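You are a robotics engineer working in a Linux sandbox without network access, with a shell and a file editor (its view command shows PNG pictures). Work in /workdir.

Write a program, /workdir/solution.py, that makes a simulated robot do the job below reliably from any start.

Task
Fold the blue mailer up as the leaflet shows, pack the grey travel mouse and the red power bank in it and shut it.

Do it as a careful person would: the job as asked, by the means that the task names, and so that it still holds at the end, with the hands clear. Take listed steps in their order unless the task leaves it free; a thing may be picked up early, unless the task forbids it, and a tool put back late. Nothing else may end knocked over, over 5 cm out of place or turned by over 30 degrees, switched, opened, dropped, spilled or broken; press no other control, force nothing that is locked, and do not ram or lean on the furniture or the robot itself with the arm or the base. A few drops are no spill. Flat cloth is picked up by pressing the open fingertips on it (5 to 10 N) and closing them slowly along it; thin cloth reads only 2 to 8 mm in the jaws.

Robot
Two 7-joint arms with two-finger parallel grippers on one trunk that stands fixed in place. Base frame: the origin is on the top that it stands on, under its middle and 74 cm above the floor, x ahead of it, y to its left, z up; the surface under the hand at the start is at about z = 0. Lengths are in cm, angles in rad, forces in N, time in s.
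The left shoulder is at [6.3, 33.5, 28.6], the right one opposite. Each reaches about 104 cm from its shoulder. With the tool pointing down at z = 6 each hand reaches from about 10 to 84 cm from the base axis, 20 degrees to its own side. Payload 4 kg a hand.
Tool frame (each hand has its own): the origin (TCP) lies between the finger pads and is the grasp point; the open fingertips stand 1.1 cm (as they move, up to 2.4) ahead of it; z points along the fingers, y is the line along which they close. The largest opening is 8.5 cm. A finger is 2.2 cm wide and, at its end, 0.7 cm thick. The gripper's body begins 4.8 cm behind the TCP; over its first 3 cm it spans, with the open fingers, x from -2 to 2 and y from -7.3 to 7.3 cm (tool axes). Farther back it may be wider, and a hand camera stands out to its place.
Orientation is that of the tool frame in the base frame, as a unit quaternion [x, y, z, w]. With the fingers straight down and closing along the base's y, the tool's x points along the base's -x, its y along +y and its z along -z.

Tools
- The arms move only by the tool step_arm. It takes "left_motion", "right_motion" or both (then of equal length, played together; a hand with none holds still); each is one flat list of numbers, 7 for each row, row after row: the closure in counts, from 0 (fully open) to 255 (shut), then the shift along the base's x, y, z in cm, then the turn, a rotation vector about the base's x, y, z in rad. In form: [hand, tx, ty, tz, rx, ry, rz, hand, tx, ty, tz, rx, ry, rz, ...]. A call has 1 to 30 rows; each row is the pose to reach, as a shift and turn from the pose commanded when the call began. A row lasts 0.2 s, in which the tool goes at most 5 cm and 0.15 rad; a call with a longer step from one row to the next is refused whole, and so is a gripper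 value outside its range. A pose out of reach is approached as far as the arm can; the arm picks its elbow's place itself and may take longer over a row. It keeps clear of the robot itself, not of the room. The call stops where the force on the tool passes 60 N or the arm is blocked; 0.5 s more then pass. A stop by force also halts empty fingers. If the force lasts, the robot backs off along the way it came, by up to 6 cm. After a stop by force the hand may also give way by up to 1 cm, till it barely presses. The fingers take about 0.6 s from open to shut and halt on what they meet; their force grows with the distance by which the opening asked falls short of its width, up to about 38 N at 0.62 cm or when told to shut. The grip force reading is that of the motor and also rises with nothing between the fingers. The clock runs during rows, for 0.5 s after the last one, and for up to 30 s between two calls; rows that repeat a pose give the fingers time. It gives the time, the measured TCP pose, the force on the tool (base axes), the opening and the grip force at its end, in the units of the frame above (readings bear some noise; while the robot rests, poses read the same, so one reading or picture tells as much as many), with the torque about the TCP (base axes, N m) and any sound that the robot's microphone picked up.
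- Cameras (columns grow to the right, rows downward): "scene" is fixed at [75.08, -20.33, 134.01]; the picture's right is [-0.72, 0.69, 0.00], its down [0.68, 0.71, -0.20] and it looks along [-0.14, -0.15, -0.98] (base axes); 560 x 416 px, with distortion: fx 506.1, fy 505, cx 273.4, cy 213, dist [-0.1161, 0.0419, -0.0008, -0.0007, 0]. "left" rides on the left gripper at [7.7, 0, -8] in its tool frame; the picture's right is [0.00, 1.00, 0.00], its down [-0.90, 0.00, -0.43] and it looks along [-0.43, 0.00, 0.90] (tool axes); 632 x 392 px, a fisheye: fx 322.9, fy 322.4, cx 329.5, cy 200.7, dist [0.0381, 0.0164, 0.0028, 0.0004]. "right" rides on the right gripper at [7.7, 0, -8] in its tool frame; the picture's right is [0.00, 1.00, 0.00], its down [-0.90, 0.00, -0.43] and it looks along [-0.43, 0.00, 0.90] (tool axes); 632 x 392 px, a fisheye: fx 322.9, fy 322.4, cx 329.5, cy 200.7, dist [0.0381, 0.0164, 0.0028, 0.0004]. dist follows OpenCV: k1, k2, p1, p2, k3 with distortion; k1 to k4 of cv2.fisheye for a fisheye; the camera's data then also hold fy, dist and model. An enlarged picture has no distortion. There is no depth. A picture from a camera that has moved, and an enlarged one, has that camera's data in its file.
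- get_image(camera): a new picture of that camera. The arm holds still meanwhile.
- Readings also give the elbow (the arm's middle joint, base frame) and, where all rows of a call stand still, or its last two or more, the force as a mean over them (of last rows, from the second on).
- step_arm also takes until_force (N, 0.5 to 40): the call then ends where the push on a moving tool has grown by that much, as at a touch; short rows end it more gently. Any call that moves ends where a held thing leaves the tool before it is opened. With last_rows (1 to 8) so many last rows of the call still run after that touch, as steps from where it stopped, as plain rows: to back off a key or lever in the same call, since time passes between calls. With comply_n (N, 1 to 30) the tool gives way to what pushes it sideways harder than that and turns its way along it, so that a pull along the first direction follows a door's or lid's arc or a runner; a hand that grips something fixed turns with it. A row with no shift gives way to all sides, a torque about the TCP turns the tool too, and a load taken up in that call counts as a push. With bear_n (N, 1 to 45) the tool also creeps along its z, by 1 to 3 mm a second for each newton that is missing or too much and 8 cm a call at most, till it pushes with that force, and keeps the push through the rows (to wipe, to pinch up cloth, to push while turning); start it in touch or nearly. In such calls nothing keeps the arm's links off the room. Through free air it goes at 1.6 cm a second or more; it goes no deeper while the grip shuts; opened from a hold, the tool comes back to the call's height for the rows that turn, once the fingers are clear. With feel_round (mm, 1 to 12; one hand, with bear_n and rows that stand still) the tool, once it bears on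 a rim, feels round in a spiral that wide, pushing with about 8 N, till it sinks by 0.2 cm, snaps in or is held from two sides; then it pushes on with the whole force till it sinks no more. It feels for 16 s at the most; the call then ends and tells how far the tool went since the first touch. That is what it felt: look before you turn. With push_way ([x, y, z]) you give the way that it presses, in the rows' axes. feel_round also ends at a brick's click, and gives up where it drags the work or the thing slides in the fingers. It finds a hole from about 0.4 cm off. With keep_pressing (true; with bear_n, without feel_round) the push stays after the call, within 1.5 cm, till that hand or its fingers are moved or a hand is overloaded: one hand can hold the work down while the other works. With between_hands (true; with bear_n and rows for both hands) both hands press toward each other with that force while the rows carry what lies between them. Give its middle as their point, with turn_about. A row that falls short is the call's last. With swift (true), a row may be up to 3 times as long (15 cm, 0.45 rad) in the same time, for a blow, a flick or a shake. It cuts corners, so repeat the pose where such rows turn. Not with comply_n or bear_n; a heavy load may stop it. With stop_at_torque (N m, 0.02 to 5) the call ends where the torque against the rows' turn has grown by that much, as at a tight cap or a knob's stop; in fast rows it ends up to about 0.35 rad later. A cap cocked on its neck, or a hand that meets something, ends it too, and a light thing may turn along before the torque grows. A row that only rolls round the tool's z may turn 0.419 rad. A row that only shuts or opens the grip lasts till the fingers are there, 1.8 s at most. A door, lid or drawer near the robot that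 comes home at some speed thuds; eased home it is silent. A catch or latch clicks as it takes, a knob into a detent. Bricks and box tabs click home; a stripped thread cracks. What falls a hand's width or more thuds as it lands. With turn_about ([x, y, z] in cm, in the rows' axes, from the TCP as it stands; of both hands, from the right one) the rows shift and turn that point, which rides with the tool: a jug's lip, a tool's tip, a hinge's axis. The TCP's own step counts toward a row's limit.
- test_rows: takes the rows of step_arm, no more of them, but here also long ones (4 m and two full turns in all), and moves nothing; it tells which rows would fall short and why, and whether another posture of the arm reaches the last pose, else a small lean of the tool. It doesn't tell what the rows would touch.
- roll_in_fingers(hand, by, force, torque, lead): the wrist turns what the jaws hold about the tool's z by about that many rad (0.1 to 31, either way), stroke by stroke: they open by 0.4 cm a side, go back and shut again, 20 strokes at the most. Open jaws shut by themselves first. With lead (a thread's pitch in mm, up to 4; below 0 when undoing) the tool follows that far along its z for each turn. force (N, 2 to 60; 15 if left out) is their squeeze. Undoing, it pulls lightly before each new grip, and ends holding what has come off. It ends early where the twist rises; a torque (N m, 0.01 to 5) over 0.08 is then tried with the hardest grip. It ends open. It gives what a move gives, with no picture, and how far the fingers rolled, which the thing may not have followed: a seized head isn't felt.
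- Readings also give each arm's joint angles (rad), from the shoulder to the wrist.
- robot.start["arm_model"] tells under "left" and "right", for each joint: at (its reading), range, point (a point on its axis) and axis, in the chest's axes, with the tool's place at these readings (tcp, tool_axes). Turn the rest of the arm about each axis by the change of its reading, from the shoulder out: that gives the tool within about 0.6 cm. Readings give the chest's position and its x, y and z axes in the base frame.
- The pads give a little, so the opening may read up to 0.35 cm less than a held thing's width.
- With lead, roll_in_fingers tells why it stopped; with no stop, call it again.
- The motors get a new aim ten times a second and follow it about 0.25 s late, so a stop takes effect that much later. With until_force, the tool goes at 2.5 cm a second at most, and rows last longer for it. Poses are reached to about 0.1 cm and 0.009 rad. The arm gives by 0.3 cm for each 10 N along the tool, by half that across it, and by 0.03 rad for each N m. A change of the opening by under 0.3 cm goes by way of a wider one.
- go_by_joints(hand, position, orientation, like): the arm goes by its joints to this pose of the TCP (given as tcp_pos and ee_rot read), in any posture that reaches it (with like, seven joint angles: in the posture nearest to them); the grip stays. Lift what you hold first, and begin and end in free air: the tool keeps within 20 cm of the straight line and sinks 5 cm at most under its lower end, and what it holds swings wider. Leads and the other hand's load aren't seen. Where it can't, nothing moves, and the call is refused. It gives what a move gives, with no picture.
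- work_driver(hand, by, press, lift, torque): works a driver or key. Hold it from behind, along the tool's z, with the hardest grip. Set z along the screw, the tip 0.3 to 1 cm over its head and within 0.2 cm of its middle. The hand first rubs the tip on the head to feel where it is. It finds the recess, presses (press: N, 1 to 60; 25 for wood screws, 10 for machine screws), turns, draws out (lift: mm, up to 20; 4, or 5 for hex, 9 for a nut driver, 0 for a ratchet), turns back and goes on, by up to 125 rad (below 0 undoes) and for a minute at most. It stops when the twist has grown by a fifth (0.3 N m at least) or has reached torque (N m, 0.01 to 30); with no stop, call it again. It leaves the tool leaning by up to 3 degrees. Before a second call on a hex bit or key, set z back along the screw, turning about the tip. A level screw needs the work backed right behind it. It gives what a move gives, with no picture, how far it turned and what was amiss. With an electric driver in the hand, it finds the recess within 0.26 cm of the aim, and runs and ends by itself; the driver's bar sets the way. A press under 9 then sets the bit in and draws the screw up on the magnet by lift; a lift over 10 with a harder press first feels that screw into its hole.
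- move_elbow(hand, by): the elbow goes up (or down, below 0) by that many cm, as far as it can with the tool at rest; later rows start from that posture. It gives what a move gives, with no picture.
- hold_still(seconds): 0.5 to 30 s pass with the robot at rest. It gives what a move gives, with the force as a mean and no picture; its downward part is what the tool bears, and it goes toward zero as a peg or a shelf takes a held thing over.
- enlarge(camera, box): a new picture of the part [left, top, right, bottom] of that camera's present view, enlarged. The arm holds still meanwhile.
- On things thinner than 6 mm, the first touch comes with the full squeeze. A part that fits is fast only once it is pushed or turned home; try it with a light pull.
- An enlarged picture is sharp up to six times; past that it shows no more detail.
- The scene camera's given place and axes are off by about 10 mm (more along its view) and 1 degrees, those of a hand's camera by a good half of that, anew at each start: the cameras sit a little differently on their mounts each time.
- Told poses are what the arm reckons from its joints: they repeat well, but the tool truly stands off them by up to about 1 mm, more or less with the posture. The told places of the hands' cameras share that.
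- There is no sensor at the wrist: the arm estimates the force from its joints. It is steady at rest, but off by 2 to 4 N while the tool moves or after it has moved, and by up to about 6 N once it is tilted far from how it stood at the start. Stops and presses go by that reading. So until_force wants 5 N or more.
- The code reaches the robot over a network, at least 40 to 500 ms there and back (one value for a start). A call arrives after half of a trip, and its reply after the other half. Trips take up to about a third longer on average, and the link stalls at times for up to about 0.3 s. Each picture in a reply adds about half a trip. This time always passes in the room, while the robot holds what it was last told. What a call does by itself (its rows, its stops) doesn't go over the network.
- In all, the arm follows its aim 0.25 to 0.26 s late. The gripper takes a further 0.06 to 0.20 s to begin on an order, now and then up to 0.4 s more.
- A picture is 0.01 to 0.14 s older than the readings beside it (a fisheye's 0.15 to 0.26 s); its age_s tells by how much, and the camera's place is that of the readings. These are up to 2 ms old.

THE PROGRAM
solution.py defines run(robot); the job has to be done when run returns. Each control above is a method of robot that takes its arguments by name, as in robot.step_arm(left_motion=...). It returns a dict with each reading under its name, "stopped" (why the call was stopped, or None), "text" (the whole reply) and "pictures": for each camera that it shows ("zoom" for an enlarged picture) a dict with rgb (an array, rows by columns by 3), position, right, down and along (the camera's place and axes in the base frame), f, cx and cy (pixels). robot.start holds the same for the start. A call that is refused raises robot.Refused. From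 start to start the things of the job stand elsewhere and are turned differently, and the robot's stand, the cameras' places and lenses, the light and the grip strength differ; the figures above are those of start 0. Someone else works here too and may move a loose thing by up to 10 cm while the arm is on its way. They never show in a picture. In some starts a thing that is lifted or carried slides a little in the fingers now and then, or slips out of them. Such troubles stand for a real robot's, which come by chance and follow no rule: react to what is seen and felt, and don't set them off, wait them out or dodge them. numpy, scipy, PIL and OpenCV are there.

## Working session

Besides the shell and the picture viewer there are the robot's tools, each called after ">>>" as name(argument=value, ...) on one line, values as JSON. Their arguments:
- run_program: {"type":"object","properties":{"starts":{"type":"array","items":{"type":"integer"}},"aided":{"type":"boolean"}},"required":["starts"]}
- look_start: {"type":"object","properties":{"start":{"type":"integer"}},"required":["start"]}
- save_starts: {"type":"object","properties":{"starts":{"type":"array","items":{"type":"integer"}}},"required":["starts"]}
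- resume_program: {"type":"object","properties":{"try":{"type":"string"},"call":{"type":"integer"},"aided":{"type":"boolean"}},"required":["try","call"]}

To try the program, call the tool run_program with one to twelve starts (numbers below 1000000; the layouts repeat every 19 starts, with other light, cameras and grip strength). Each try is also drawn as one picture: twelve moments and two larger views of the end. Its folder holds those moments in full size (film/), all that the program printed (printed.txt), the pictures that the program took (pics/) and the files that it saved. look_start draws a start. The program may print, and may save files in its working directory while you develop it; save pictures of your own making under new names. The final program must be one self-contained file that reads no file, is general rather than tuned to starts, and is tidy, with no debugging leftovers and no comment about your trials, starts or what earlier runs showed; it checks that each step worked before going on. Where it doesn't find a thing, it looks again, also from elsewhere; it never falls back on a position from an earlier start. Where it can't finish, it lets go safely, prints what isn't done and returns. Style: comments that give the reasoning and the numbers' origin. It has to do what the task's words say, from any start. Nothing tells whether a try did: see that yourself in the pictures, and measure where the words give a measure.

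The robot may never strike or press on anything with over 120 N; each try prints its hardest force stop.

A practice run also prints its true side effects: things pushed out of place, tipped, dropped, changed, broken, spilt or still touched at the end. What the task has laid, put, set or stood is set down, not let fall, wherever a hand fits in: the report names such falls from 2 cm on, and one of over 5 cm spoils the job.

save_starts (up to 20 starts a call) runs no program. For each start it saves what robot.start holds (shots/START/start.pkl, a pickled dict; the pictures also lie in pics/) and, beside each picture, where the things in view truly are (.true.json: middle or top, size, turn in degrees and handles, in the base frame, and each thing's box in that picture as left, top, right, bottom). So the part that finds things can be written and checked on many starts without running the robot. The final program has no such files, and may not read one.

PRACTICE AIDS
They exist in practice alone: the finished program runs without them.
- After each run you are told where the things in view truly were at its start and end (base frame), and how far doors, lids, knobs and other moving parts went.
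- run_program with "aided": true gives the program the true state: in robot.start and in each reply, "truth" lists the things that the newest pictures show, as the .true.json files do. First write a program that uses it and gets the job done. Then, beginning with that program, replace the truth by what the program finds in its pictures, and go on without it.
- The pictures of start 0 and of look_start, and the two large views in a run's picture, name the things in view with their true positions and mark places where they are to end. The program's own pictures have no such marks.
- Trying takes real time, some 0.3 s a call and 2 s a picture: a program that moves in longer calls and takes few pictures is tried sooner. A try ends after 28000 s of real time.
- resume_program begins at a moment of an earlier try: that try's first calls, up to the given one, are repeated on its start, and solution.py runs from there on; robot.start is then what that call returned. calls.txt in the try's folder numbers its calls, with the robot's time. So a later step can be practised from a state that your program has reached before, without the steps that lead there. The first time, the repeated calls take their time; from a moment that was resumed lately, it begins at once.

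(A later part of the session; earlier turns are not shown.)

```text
truly, at the start (base frame, cm): blue mailer middle [56.0, -32.9, 0.2], turned 126.0 degrees; grey travel mouse middle [63.7, -65.2, 1.1], turned 171.0 degrees; blue mailer inside top [55.7, -33.1, 0.3], turned 126.0 degrees; red power bank middle [24.6, -32.6, 0.9], turned 16.0 degrees; leaflet middle [29.6, -66.6, 13.3], turned 133.0 degrees; blue mailer right inner wall middle [44.3, -16.7, 0.2], turned to 0.0 degrees (shut 90.0, open 0.0); blue mailer tuck flap middle [34.5, -48.4, 0.2], turned to -0.0 degrees (shut 90.0, open 0.0); blue mailer lid middle [41.4, -43.4, 0.2], turned to -0.0 degrees (shut 90.0, open 0.0); blue mailer left lid wing middle [47.9, -52.4, 0.2], turned to 0.0 degrees (shut 90.0, open 0.0); blue mailer right wall top middle [46.3, -19.5, 0.2], turned to 0.0 degrees (shut 90.0, open 0.0); dishcloth middle [15.9, 5.5, 1.6], its own corners [[14.9, -0.6, 0.2], [6.7, 1.9, 0.1], [20.9, 16.9, 0.1], [30.6, 0.1, 0.1]], 33% lying open; blue mailer back wall middle [48.6, -38.2, 0.2], turned to -0.0 degrees (shut 90.0, open 0.0); blue mailer right lid wing middle [34.9, -34.5, 0.2], turned to 0.0 degrees (shut 90.0, open 0.0); blue mailer right outer wall middle [48.4, -22.3, 0.2], turned to -0.0 degrees (shut 90.0, open 0.0); blue mailer left back ear middle [55.9, -47.9, 0.2], turned to 0.0 degrees (shut 90.0, open 0.0); blue mailer right front ear middle [56.1, -17.8, 0.2], turned to -0.0 degrees (shut 90.0, open 0.0)
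truly, at the end (base frame, cm): blue mailer right wall top middle [45.0, -14.0, 6.5], turned to 82.4 degrees (shut 90.0, open 0.0); blue mailer left wall top middle [47.3, -32.9, 6.5], turned to 86.5 degrees (shut 90.0, open 0.0); blue mailer right outer wall middle [45.0, -13.7, 3.3], turned to 89.6 degrees (shut 90.0, open 0.0); blue mailer right lid wing middle [45.1, -14.9, 3.9], turned to 92.5 degrees (shut 90.0, open 0.0); blue mailer right inner wall middle [45.0, -14.4, 3.4], turned to 96.9 degrees (shut 90.0, open 0.0); blue mailer left outer wall middle [47.3, -33.2, 3.3], turned to 89.6 degrees (shut 90.0, open 0.0); blue mailer left lid wing middle [47.1, -32.0, 3.9], turned to 92.6 degrees (shut 90.0, open 0.0); blue mailer left inner wall middle [47.2, -32.5, 3.4], turned to 92.8 degrees (shut 90.0, open 0.0); blue mailer lid middle [46.1, -23.5, 6.2], turned to 91.1 degrees (shut 90.0, open 0.0); blue mailer front wall middle [52.0, -22.7, 3.3], turned to 89.1 degrees (shut 90.0, open 0.0); blue mailer tuck flap middle [51.7, -22.8, 3.2], turned to 88.5 degrees (shut 90.0, open 0.0); blue mailer back wall middle [40.3, -24.1, 3.3], turned to 91.2 degrees (shut 90.0, open 0.0); leaflet middle [29.6, -66.6, 13.3], turned 133.0 degrees; dishcloth middle [15.9, 5.5, 1.6], its own corners [[14.9, -0.6, 0.2], [6.7, 1.9, 0.1], [20.9, 16.9, 0.1], [30.6, 0.1, 0.1]], 33% lying open; red plug middle [78.8, -62.1, 0.6], turned 135.0 degrees
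truly, parts that move: blue mailer right inner wall turns from 90 (shut) to 0 (open) degrees: 0 at the start, 0 to 109.3 on the way, 96.9 at the end; blue mailer tuck flap turns from 90 (shut) to 0 (open) degrees: -0 at the start, -0 to 108.8 on the way, 88.5 at the end; blue mailer lid turns from 90 (shut) to 0 (open) degrees: -0 at the start, -2.4 to 91.1 on the way, 91.1 at the end; blue mailer left lid wing turns from 90 (shut) to 0 (open) degrees: 0 at the start, 0 to 172 on the way, 92.6 at the end; blue mailer right wall top turns from 90 (shut) to 0 (open) degrees: 0 at the start, 0 to 99.2 on the way, 82.4 at the end; blue mailer back wall turns from 90 (shut) to 0 (open) degrees: -0 at the start, -0.3 to 144.8 on the way, 91.2 at the end; blue mailer right lid wing turns from 90 (shut) to 0 (open) degrees: 0 at the start, 0 to 172 on the way, 92.5 at the end; blue mailer right outer wall turns from 90 (shut) to 0 (open) degrees: -0 at the start, -0.1 to 91.1 on the way, 89.6 at the end
The mailer is folded, packed and shut.

start 2019: the program ran to its end; ended at 554 s after 269 calls; force stops 0; side effects: none; picture: runs/067_start2019/film.png
truly, at the start (base frame, cm): blue mailer middle [58.2, -37.3, 0.2], turned 127.0 degrees; grey travel mouse middle [59.4, -62.0, 1.1], turned 2.0 degrees; blue mailer inside top [57.8, -37.5, 0.3], turned 127.0 degrees; red power bank middle [22.9, -41.5, 0.9], turned 129.0 degrees; leaflet middle [34.9, -74.2, 13.3], turned 135.0 degrees; blue mailer tuck flap middle [37.1, -53.3, 0.2], turned to -0.0 degrees (shut 90.0, open 0.0); blue mailer right front ear middle [57.9, -22.2, 0.2], turned to -0.0 degrees (shut 90.0, open 0.0); blue mailer lid middle [43.9, -48.1, 0.2], turned to -0.0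 degrees (shut 90.0, open 0.0); blue mailer right inner wall middle [46.1, -21.4, 0.2], turned to 0.0 degrees (shut 90.0, open 0.0); blue mailer left lid wing middle [50.5, -57.0, 0.2], turned to 0.0 degrees (shut 90.0, open 0.0); blue mailer right wall top middle [48.2, -24.2, 0.2], turned to 0.0 degrees (shut 90.0, open 0.0); blue mailer right lid wing middle [37.1, -39.4, 0.2], turned to 0.0 degrees (shut 90.0, open 0.0); blue mailer right outer wall middle [50.3, -26.9, 0.2], turned to -0.0 degrees (shut 90.0, open 0.0); blue mailer back wall middle [51.0, -42.8, 0.2], turned to -0.0 degrees (shut 90.0, open 0.0); blue mailer left back ear middle [58.4, -52.3, 0.2], turned to 0.0 degrees (shut 90.0, open 0.0); blue mailer right back ear middle [43.7, -33.0, 0.2], turned to 0.0 degrees (shut 90.0, open 0.0)
truly, at the end (base frame, cm): blue mailer middle [45.9, -22.5, 0.2], turned 94.0 degrees; blue mailer right wall top middle [45.2, -13.0, 6.5], turned to 81.9 degrees (shut 90.0, open 0.0); blue mailer left wall top middle [46.6, -32.0, 6.5], turned to 86.7 degrees (shut 90.0, open 0.0); blue mailer right outer wall middle [45.2, -12.7, 3.3], turned to 89.6 degrees (shut 90.0, open 0.0); blue mailer right lid wing middle [45.2, -13.9, 3.9], turned to 91.2 degrees (shut 90.0, open 0.0); blue mailer right inner wall middle [45.3, -13.4, 3.4], turned to 97.3 degrees (shut 90.0, open 0.0); blue mailer left outer wall middle [46.6, -32.4, 3.3], turned to 89.6 degrees (shut 90.0, open 0.0); blue mailer left lid wing middle [46.5, -31.2, 3.9], turned to 91.4 degrees (shut 90.0, open 0.0); blue mailer left inner wall middle [46.6, -31.7, 3.4], turned to 92.6 degrees (shut 90.0, open 0.0); blue mailer lid middle [45.9, -22.5, 6.2], turned to 91.1 degrees (shut 90.0, open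 0.0); blue mailer front wall middle [51.8, -22.1, 3.3], turned to 89.1 degrees (shut 90.0, open 0.0); blue mailer tuck flap middle [51.5, -22.1, 3.2], turned to 88.5 degrees (shut 90.0, open 0.0); blue mailer back wall middle [40.1, -23.0, 3.3], turned to 91.2 degrees (shut 90.0, open 0.0); leaflet middle [34.9, -74.2, 13.3], turned 135.0 degrees; dishcloth middle [15.9, 5.5, 1.6], its own corners [[14.9, -0.7, 0.2], [6.7, 1.9, 0.1], [20.9, 16.9, 0.1], [30.6, 0.1, 0.1]], 33% lying open; red plug middle [78.7, -62.1, 0.6], turned 135.0 degrees
truly, parts that move: blue mailer tuck flap turns from 90 (shut) to 0 (open) degrees: -0 at the start, -0 to 109.3 on the way, 88.5 at the end; blue mailer right front ear turns from 90 (shut) to 0 (open) degrees: -0 at the start, -27 to 163.8 on the way, 89.5 at the end; blue mailer lid turns from 90 (shut) to 0 (open) degrees: -0 at the start, -2.2 to 91.1 on the way, 91.1 at the end; blue mailer right inner wall turns from 90 (shut) to 0 (open) degrees: 0 at the start, 0 to 108.8 on the way, 97.3 at the end; blue mailer left lid wing turns from 90 (shut) to 0 (open) degrees: 0 at the start, 0 to 172 on the way, 91.4 at the end; blue mailer right wall top turns from 90 (shut) to 0 (open) degrees: 0 at the start, 0 to 99.1 on the way, 81.9 at the end; blue mailer right lid wing turns from 90 (shut) to 0 (open) degrees: 0 at the start, 0 to 172 on the way, 91.2 at the end; blue mailer right outer wall turns from 90 (shut) to 0 (open) degrees: -0 at the start, -0.1 to 90.4 on the way, 89.6 at the end
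The mailer is folded, packed and shut.

start 2020: the program ran to its end; ended at 707 s after 314 calls; force stops 1, the hardest at 64 N; side effects: none; picture: runs/067_start2020/film.png
truly, at the start (base frame, cm): blue mailer middle [62.4, -39.2, 0.2], turned 120.0 degrees; grey travel mouse middle [59.9, -65.7, 1.1], turned -171.0 degrees; blue mailer inside top [62.0, -39.4, 0.3], turned 120.0 degrees; red power bank middle [28.8, -33.2, 0.9], turned 144.0 degrees; leaflet middle [31.0, -66.8, 13.3], turned 134.0 degrees; blue mailer left lid wing middle [52.5, -57.8, 0.2], turned to 0.0 degrees (shut 90.0, open 0.0); blue mailer lid middle [46.9, -48.3, 0.2], turned to -0.0 degrees (shut 90.0, open 0.0); blue mailer tuck flap middle [39.6, -52.6, 0.2], turned to -0.0 degrees (shut 90.0, open 0.0); blue mailer back wall middle [54.6, -43.8, 0.2], turned to -0.0 degrees (shut 90.0, open 0.0); blue mailer left back ear middle [60.8, -54.2, 0.2], turned to 0.0 degrees (shut 90.0, open 0.0); blue mailer right lid wing middle [41.3, -38.8, 0.2], turned to 0.0 degrees (shut 90.0, open 0.0); blue mailer right back ear middle [48.6, -33.3, 0.2], turned to 0.0 degrees (shut 90.0, open 0.0); blue mailer left outer wall middle [69.0, -50.4, 0.2], turned to -0.0 degrees (shut 90.0, open 0.0); blue mailer right inner wall middle [52.3, -22.0, 0.2], turned to 0.0 degrees (shut 90.0, open 0.0); blue mailer left wall top middle [70.7, -53.4, 0.2], turned to 0.0 degrees (shut 90.0, open 0.0); blue mailer left inner wall middle [72.5, -56.4, 0.2], turned to 0.0 degrees (shut 90.0, open 0.0)
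truly, at the end (base frame, cm): blue mailer middle [45.6, -22.5, 0.2], turned 99.0 degrees; blue mailer right wall top middle [44.1, -13.1, 6.5], turned to 85.1 degrees (shut 90.0, open 0.0); blue mailer left wall top middle [47.1, -31.9, 6.5], turned to 83.6 degrees (shut 90.0, open 0.0); blue mailer right front ear middle [47.6, -12.5, 3.4], turned to 89.5 degrees (shut 90.0, open 0.0); blue mailer left front ear middle [50.7, -31.3, 3.4], turned to 89.5 degrees (shut 90.0, open 0.0); blue mailer right outer wall middle [44.0, -12.7, 3.3], turned to 89.6 degrees (shut 90.0, open 0.0); blue mailer left outer wall middle [47.2, -32.2, 3.3], turned to 89.6 degrees (shut 90.0, open 0.0); blue mailer right lid wing middle [44.2, -14.0, 3.9], turned to 93.7 degrees (shut 90.0, open 0.0); blue mailer left lid wing middle [46.9, -30.9, 3.9], turned to 93.1 degrees (shut 90.0, open 0.0); blue mailer right inner wall middle [44.1, -13.4, 3.4], turned to 94.2 degrees (shut 90.0, open 0.0); blue mailer left inner wall middle [47.0, -31.5, 3.4], turned to 95.7 degrees (shut 90.0, open 0.0); blue mailer lid middle [45.6, -22.5, 6.2], turned to 91.1 degrees (shut 90.0, open 0.0); blue mailer tuck flap middle [51.2, -21.6, 3.2], turned to 88.4 degrees (shut 90.0, open 0.0); blue mailer front wall middle [51.7, -21.5, 3.3], turned to 83.9 degrees (shut 90.0, open 0.0); blue mailer back wall middle [39.8, -23.4, 3.3], turned to 91.2 degrees (shut 90.0, open 0.0); leaflet middle [31.0, -66.8, 13.3], turned 134.0 degrees
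truly, parts that move: blue mailer left lid wing turns from 90 (shut) to 0 (open) degrees: 0 at the start, 0 to 172 on the way, 93.1 at the end; blue mailer lid turns from 90 (shut) to 0 (open) degrees: -0 at the start, -1.3 to 91.1 on the way, 91.1 at the end; blue mailer tuck flap turns from 90 (shut) to 0 (open) degrees: -0 at the start, -0 to 113 on the way, 88.4 at the end; blue mailer back wall turns from 90 (shut) to 0 (open) degrees: -0 at the start, -0.3 to 144.9 on the way, 91.2 at the end; blue mailer left back ear turns from 90 (shut) to 0 (open) degrees: 0 at the start, -16.9 to 161.8 on the way, 89.5 at the end; blue mailer right lid wing turns from 90 (shut) to 0 (open) degrees: 0 at the start, -2.5 to 172 on the way, 93.7 at the end; blue mailer right back ear turns from 90 (shut) to 0 (open) degrees: 0 at the start, -17.3 to 163.7 on the way, 89.5 at the end; blue mailer left outer wall turns from 90 (shut) to 0 (open) degrees: -0 at the start, -0 to 90.4 on the way, 89.6 at the end
Trouble while packing the grey travel mouse: stopped in row 8 (right hand): the held thing left the tool.
Trouble while shutting the lid: stopped in row 15 (right hand): the force on the tool passed its limit at 64 N (the readings are from after the stop).
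Trouble while turning the mailer to the arms: the fingers missed the front wall.
The mailer is folded, packed and shut.

start 500003: the program ran to its end; ended at 587 s after 279 calls; force stops 0; side effects: none; picture: runs/067_start500003/film.png
truly, at the start (base frame, cm): blue mailer middle [57.4, -29.5, 0.2], turned 146.0 degrees; grey travel mouse middle [58.7, -65.7, 1.1], turned -47.0 degrees; blue mailer inside top [57.2, -29.8, 0.3], turned 146.0 degrees; red power bank middle [26.4, -38.6, 0.9], turned 34.0 degrees; blue mailer right front ear middle [52.3, -15.3, 0.2], turned to -0.0 degrees (shut 90.0, open 0.0); blue mailer right inner wall middle [40.9, -18.3, 0.2], turned to 0.0 degrees (shut 90.0, open 0.0); blue mailer right wall top middle [43.7, -20.3, 0.2], turned to 0.0 degrees (shut 90.0, open 0.0); blue mailer right outer wall middle [46.6, -22.2, 0.2], turned to -0.0 degrees (shut 90.0, open 0.0); blue mailer tuck flap middle [42.6, -51.4, 0.2], turned to -0.0 degrees (shut 90.0, open 0.0); blue mailer right back ear middle [42.4, -30.1, 0.2], turned to 0.0 degrees (shut 90.0, open 0.0); blue mailer lid middle [47.3, -44.4, 0.2], turned to -0.0 degrees (shut 90.0, open 0.0); blue mailer front wall middle [62.4, -22.0, 0.2], turned to 0.0 degrees (shut 90.0, open 0.0); blue mailer left lid wing middle [56.5, -50.6, 0.2], turned to 0.0 degrees (shut 90.0, open 0.0); leaflet middle [34.8, -71.4, 13.3], turned 133.0 degrees; blue mailer back wall middle [52.3, -37.0, 0.2], turned to -0.0 degrees (shut 90.0, open 0.0); blue mailer right lid wing middle [38.2, -38.2, 0.2], turned to 0.0 degrees (shut 90.0, open 0.0)
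truly, at the end (base frame, cm): blue mailer middle [46.5, -22.9, 0.2], turned 95.0 degrees; blue mailer right wall top middle [45.8, -13.4, 6.5], turned to 81.5 degrees (shut 90.0, open 0.0); blue mailer left wall top middle [47.3, -32.4, 6.5], turned to 85.1 degrees (shut 90.0, open 0.0); blue mailer right outer wall middle [45.7, -13.1, 3.3], turned to 89.6 degrees (shut 90.0, open 0.0); blue mailer right lid wing middle [45.8, -14.3, 3.9], turned to 90.8 degrees (shut 90.0, open 0.0); blue mailer left outer wall middle [47.4, -32.7, 3.3], turned to 89.6 degrees (shut 90.0, open 0.0); blue mailer right inner wall middle [45.8, -13.8, 3.5], turned to 97.8 degrees (shut 90.0, open 0.0); blue mailer left lid wing middle [47.2, -31.5, 3.9], turned to 91.4 degrees (shut 90.0, open 0.0); blue mailer left inner wall middle [47.3, -32.0, 3.4], turned to 94.2 degrees (shut 90.0, open 0.0); blue mailer lid middle [46.5, -22.9, 6.2], turned to 91.1 degrees (shut 90.0, open 0.0); blue mailer front wall middle [52.5, -22.4, 3.3], turned to 88.6 degrees (shut 90.0, open 0.0); blue mailer tuck flap middle [52.2, -22.5, 3.2], turned to 88.5 degrees (shut 90.0, open 0.0); blue mailer back wall middle [40.7, -23.4, 3.3], turned to 91.2 degrees (shut 90.0, open 0.0); leaflet middle [34.8, -71.4, 13.3], turned 133.0 degrees; dishcloth middle [15.9, 5.5, 1.6], its own corners [[14.9, -0.7, 0.2], [6.7, 1.9, 0.1], [20.9, 16.9, 0.1], [30.6, 0.1, 0.1]], 33% lying open; red plug middle [78.7, -62.1, 0.6], turned 135.0 degrees
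truly, parts that move: blue mailer right front ear turns from 90 (shut) to 0 (open) degrees: -0 at the start, -28 to 164.2 on the way, 89.5 at the end; blue mailer right inner wall turns from 90 (shut) to 0 (open) degrees: 0 at the start, -2.1 to 108.4 on the way, 97.8 at the end; blue mailer right wall top turns from 90 (shut) to 0 (open) degrees: 0 at the start, -2.4 to 99.5 on the way, 81.5 at the end; blue mailer right outer wall turns from 90 (shut) to 0 (open) degrees: -0 at the start, -0.1 to 91 on the way, 89.6 at the end; blue mailer tuck flap turns from 90 (shut) to 0 (open) degrees: -0 at the start, -0 to 109.2 on the way, 88.5 at the end; blue mailer right back ear turns from 90 (shut) to 0 (open) degrees: 0 at the start, -13.4 to 165.1 on the way, 89.5 at the end; blue mailer lid turns from 90 (shut) to 0 (open) degrees: -0 at the start, -0.7 to 91.1 on the way, 91.1 at the end; blue mailer front wall turns from 90 (shut) to 0 (open) degrees: 0 at the start, 0 to 147.4 on the way, 88.6 at the end
The mailer is folded, packed and shut.
```

View /workdir/runs/067_start2020/film.png

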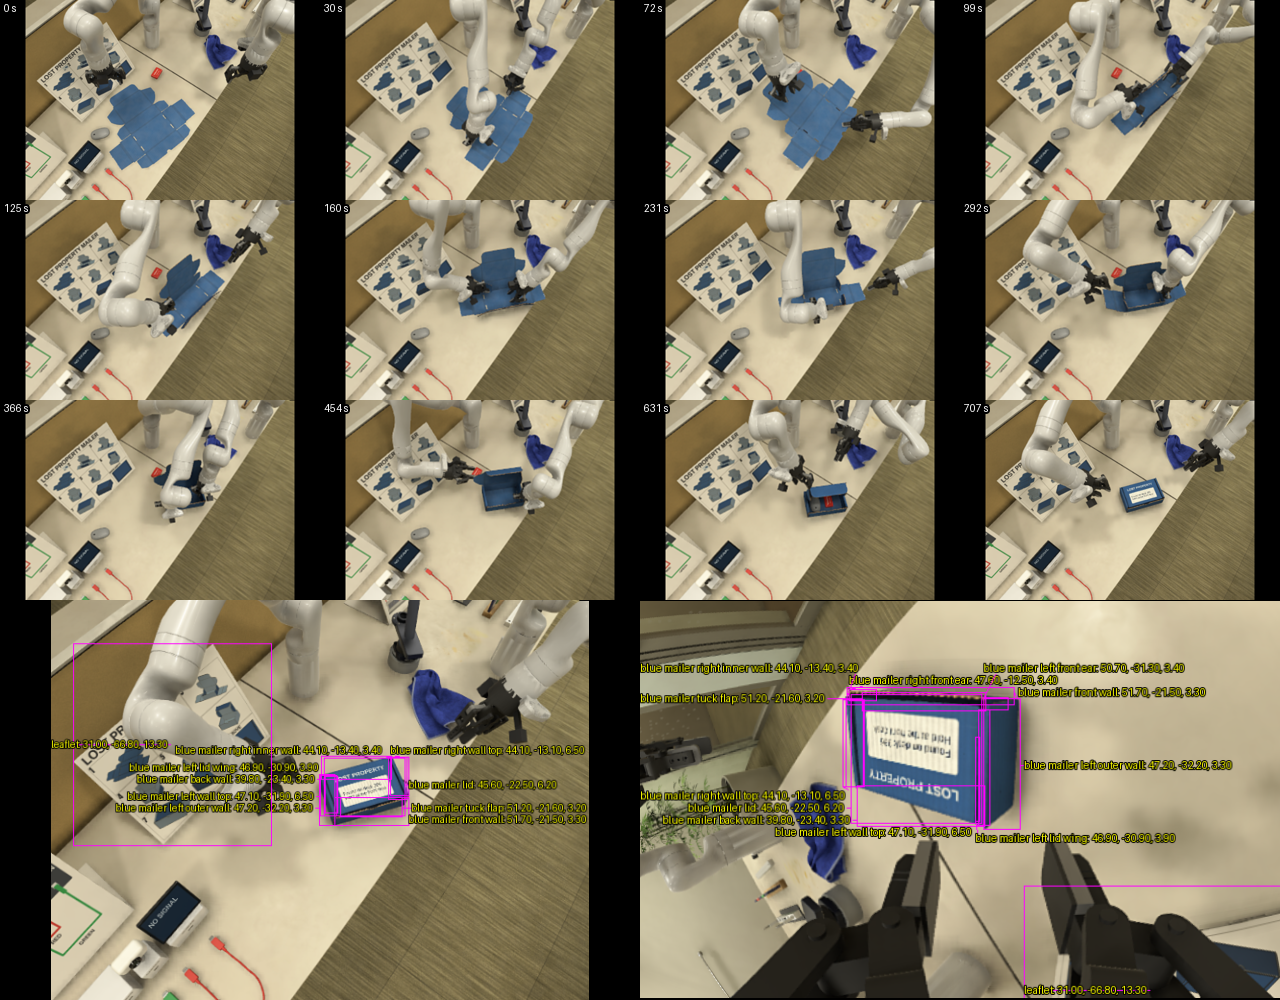

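```bash
cd /workdir; cp solution.py good_067.py; cp -r src src_067; ls runs/067_start2020/pics | grep zoom.png | tail -14 | tr '\n' ' '; tail -60 runs/067_start2020/calls.txt | tr '\n' ';'; python3 - <<'E'
import glob
from PIL import Image, ImageDraw
runs=sorted(glob.glob('runs/067_start*'))
o=Image.new('RGB',(6*320,4*237))
for k,r in enumerate(runs):
    z=sorted(glob.glob(r+'/pics/*_zoom.png'))
    for j,f in enumerate(z[-2:]):
        i=Image.open(f).convert('RGB').resize((320,237)); ImageDraw.Draw(i).text((4,4),r[9:]+' '+f[-12:-9],fill=(255,0,0))
        o.paste(i,((k%6)*320,((k//6)*2+j)*237))
o.save('pics/s.png')
E
```

```text
259_zoom.png 266_zoom.png 269_zoom.png 274_zoom.png 287_zoom.png 290_zoom.png 293_zoom.png 300_zoom.png 310_zoom.png 313_zoom.png 335_zoom.png 339_zoom.png 345_zoom.png 360_zoom.png 255 564.5 s step_arm;256 564.8 s enlarge;257 565.2 s get_image;258 566.8 s step_arm;259 569.1 s step_arm;260 573.0 s step_arm;261 577.3 s step_arm;262 578.6 s step_arm;263 581.1 s step_arm;264 583.7 s step_arm;265 586.4 s step_arm;266 586.7 s enlarge;267 587.1 s get_image;268 587.5 s get_image;269 588.4 s enlarge;270 588.8 s get_image;271 589.2 s get_image;272 597.9 s go_by_joints;273 601.4 s step_arm;274 606.6 s step_arm;275 610.7 s step_arm;276 613.8 s step_arm;277 617.8 s step_arm;278 620.4 s step_arm;279 622.9 s step_arm;280 625.0 s step_arm;281 626.4 s step_arm;282 627.9 s step_arm;283 629.3 s step_arm;284 630.8 s step_arm;285 632.2 s step_arm;286 642.0 s go_by_joints;287 645.4 s go_by_joints;288 646.8 s step_arm;289 647.0 s enlarge;290 647.5 s get_image;291 647.9 s get_image;292 650.0 s step_arm;293 650.2 s enlarge;294 650.7 s get_image;295 651.1 s get_image;296 657.6 s step_arm;297 660.2 s step_arm;298 663.4 s step_arm;299 663.6 s enlarge;300 664.0 s get_image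;301 664.5 s get_image;302 672.2 s go_by_joints;303 675.6 s step_arm;304 680.7 s step_arm;305 683.6 s step_arm;306 689.2 s step_arm;307 690.7 s step_arm;308 692.9 s step_arm;309 695.6 s step_arm;310 701.0 s step_arm;311 705.4 s go_by_joints;312 705.7 s enlarge;313 706.1 s get_image;314 706.6 s get_image;
```

View /workdir/pics/s.png

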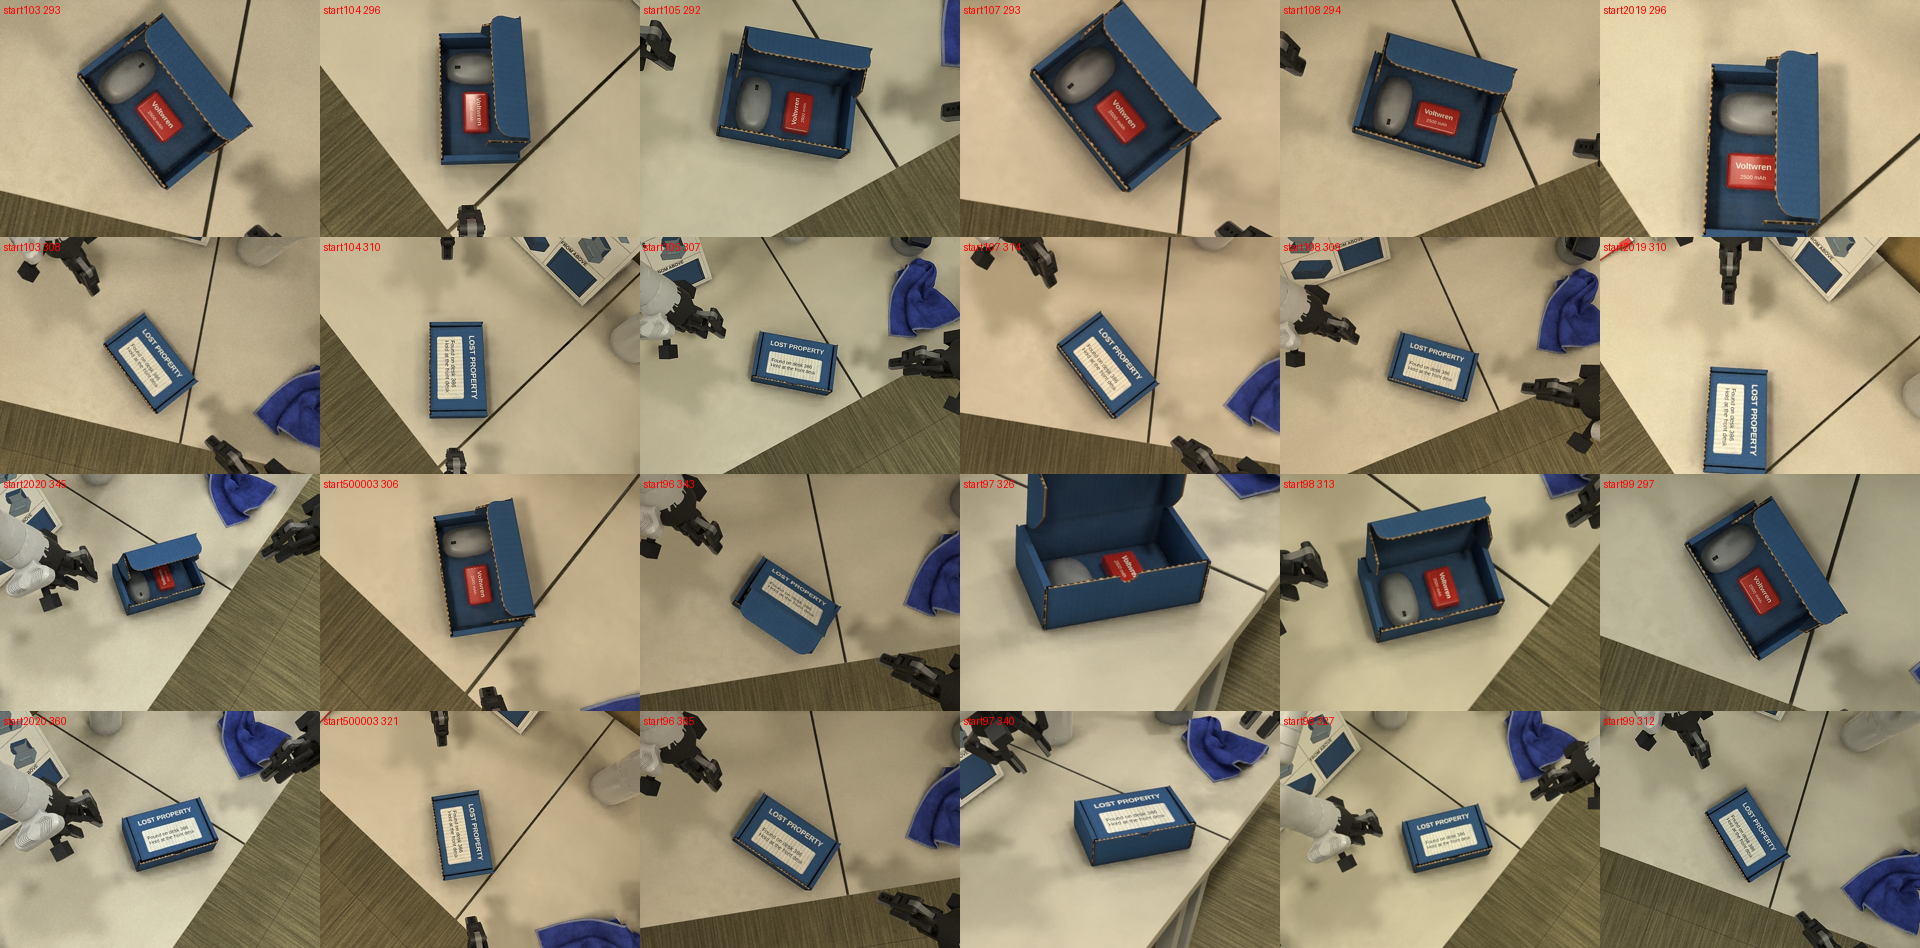

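```bash
cd /workdir; python3 - <<'E'
import glob
from PIL import Image, ImageDraw
fs=sorted(glob.glob('runs/067_start96/pics/*_zoom.png'))[-5:-1]+['runs/067_start2020/pics/%s.png'%n for n in ('313_zoom','335_zoom','336_left','339_zoom')]
o=Image.new('RGB',(4*480,2*355))
for k,f in enumerate(fs):
    i=Image.open(f).convert('RGB').resize((480,355)); ImageDraw.Draw(i).text((4,4),f[9:],fill=(255,0,0)); o.paste(i,((k%4)*480,(k//4)*355))
o.save('pics/s.png')
E
md5sum solution.py runs/067_start96/solution.py; grep -n "open(\|pickle\|truth\|print(" solution.py; wc -l solution.py
```

```text
54ff902dddecfe7f91bf836e0cef9428  solution.py
54ff902dddecfe7f91bf836e0cef9428  runs/067_start96/solution.py
1724:                    print(f'The {HAND[s]} hand could not back off: {trouble}.')
1731:                print('The mailer is folded, packed and shut.')
1736:                print(f'Not done: {what}, and the steps after it.')
1742:                print(f'Trouble while {what}: {trouble}.')
1748 solution.py
```

View /workdir/pics/s.png

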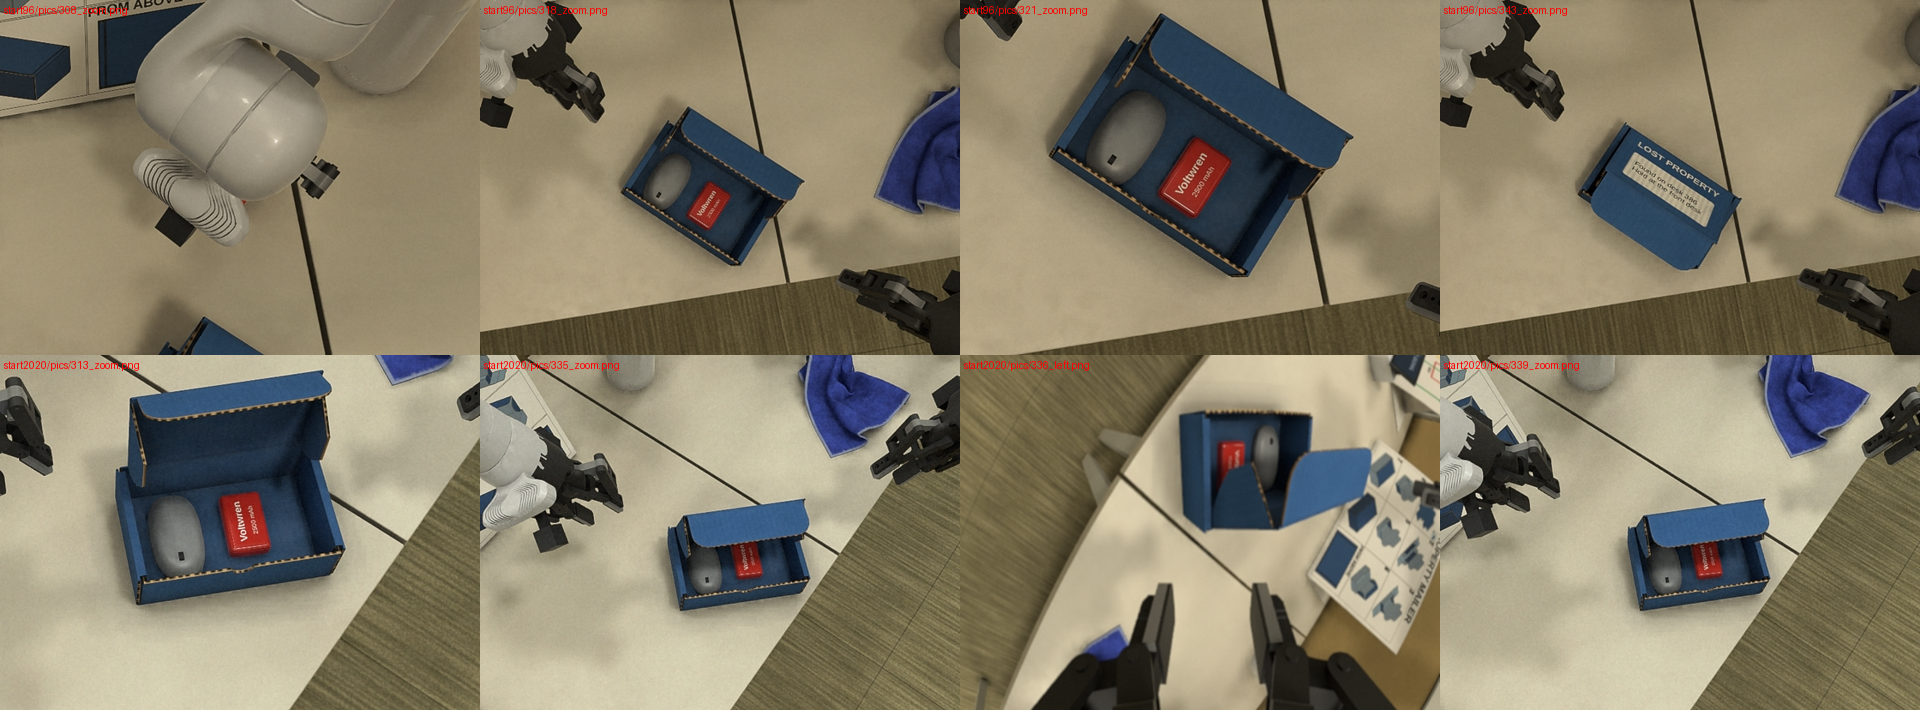

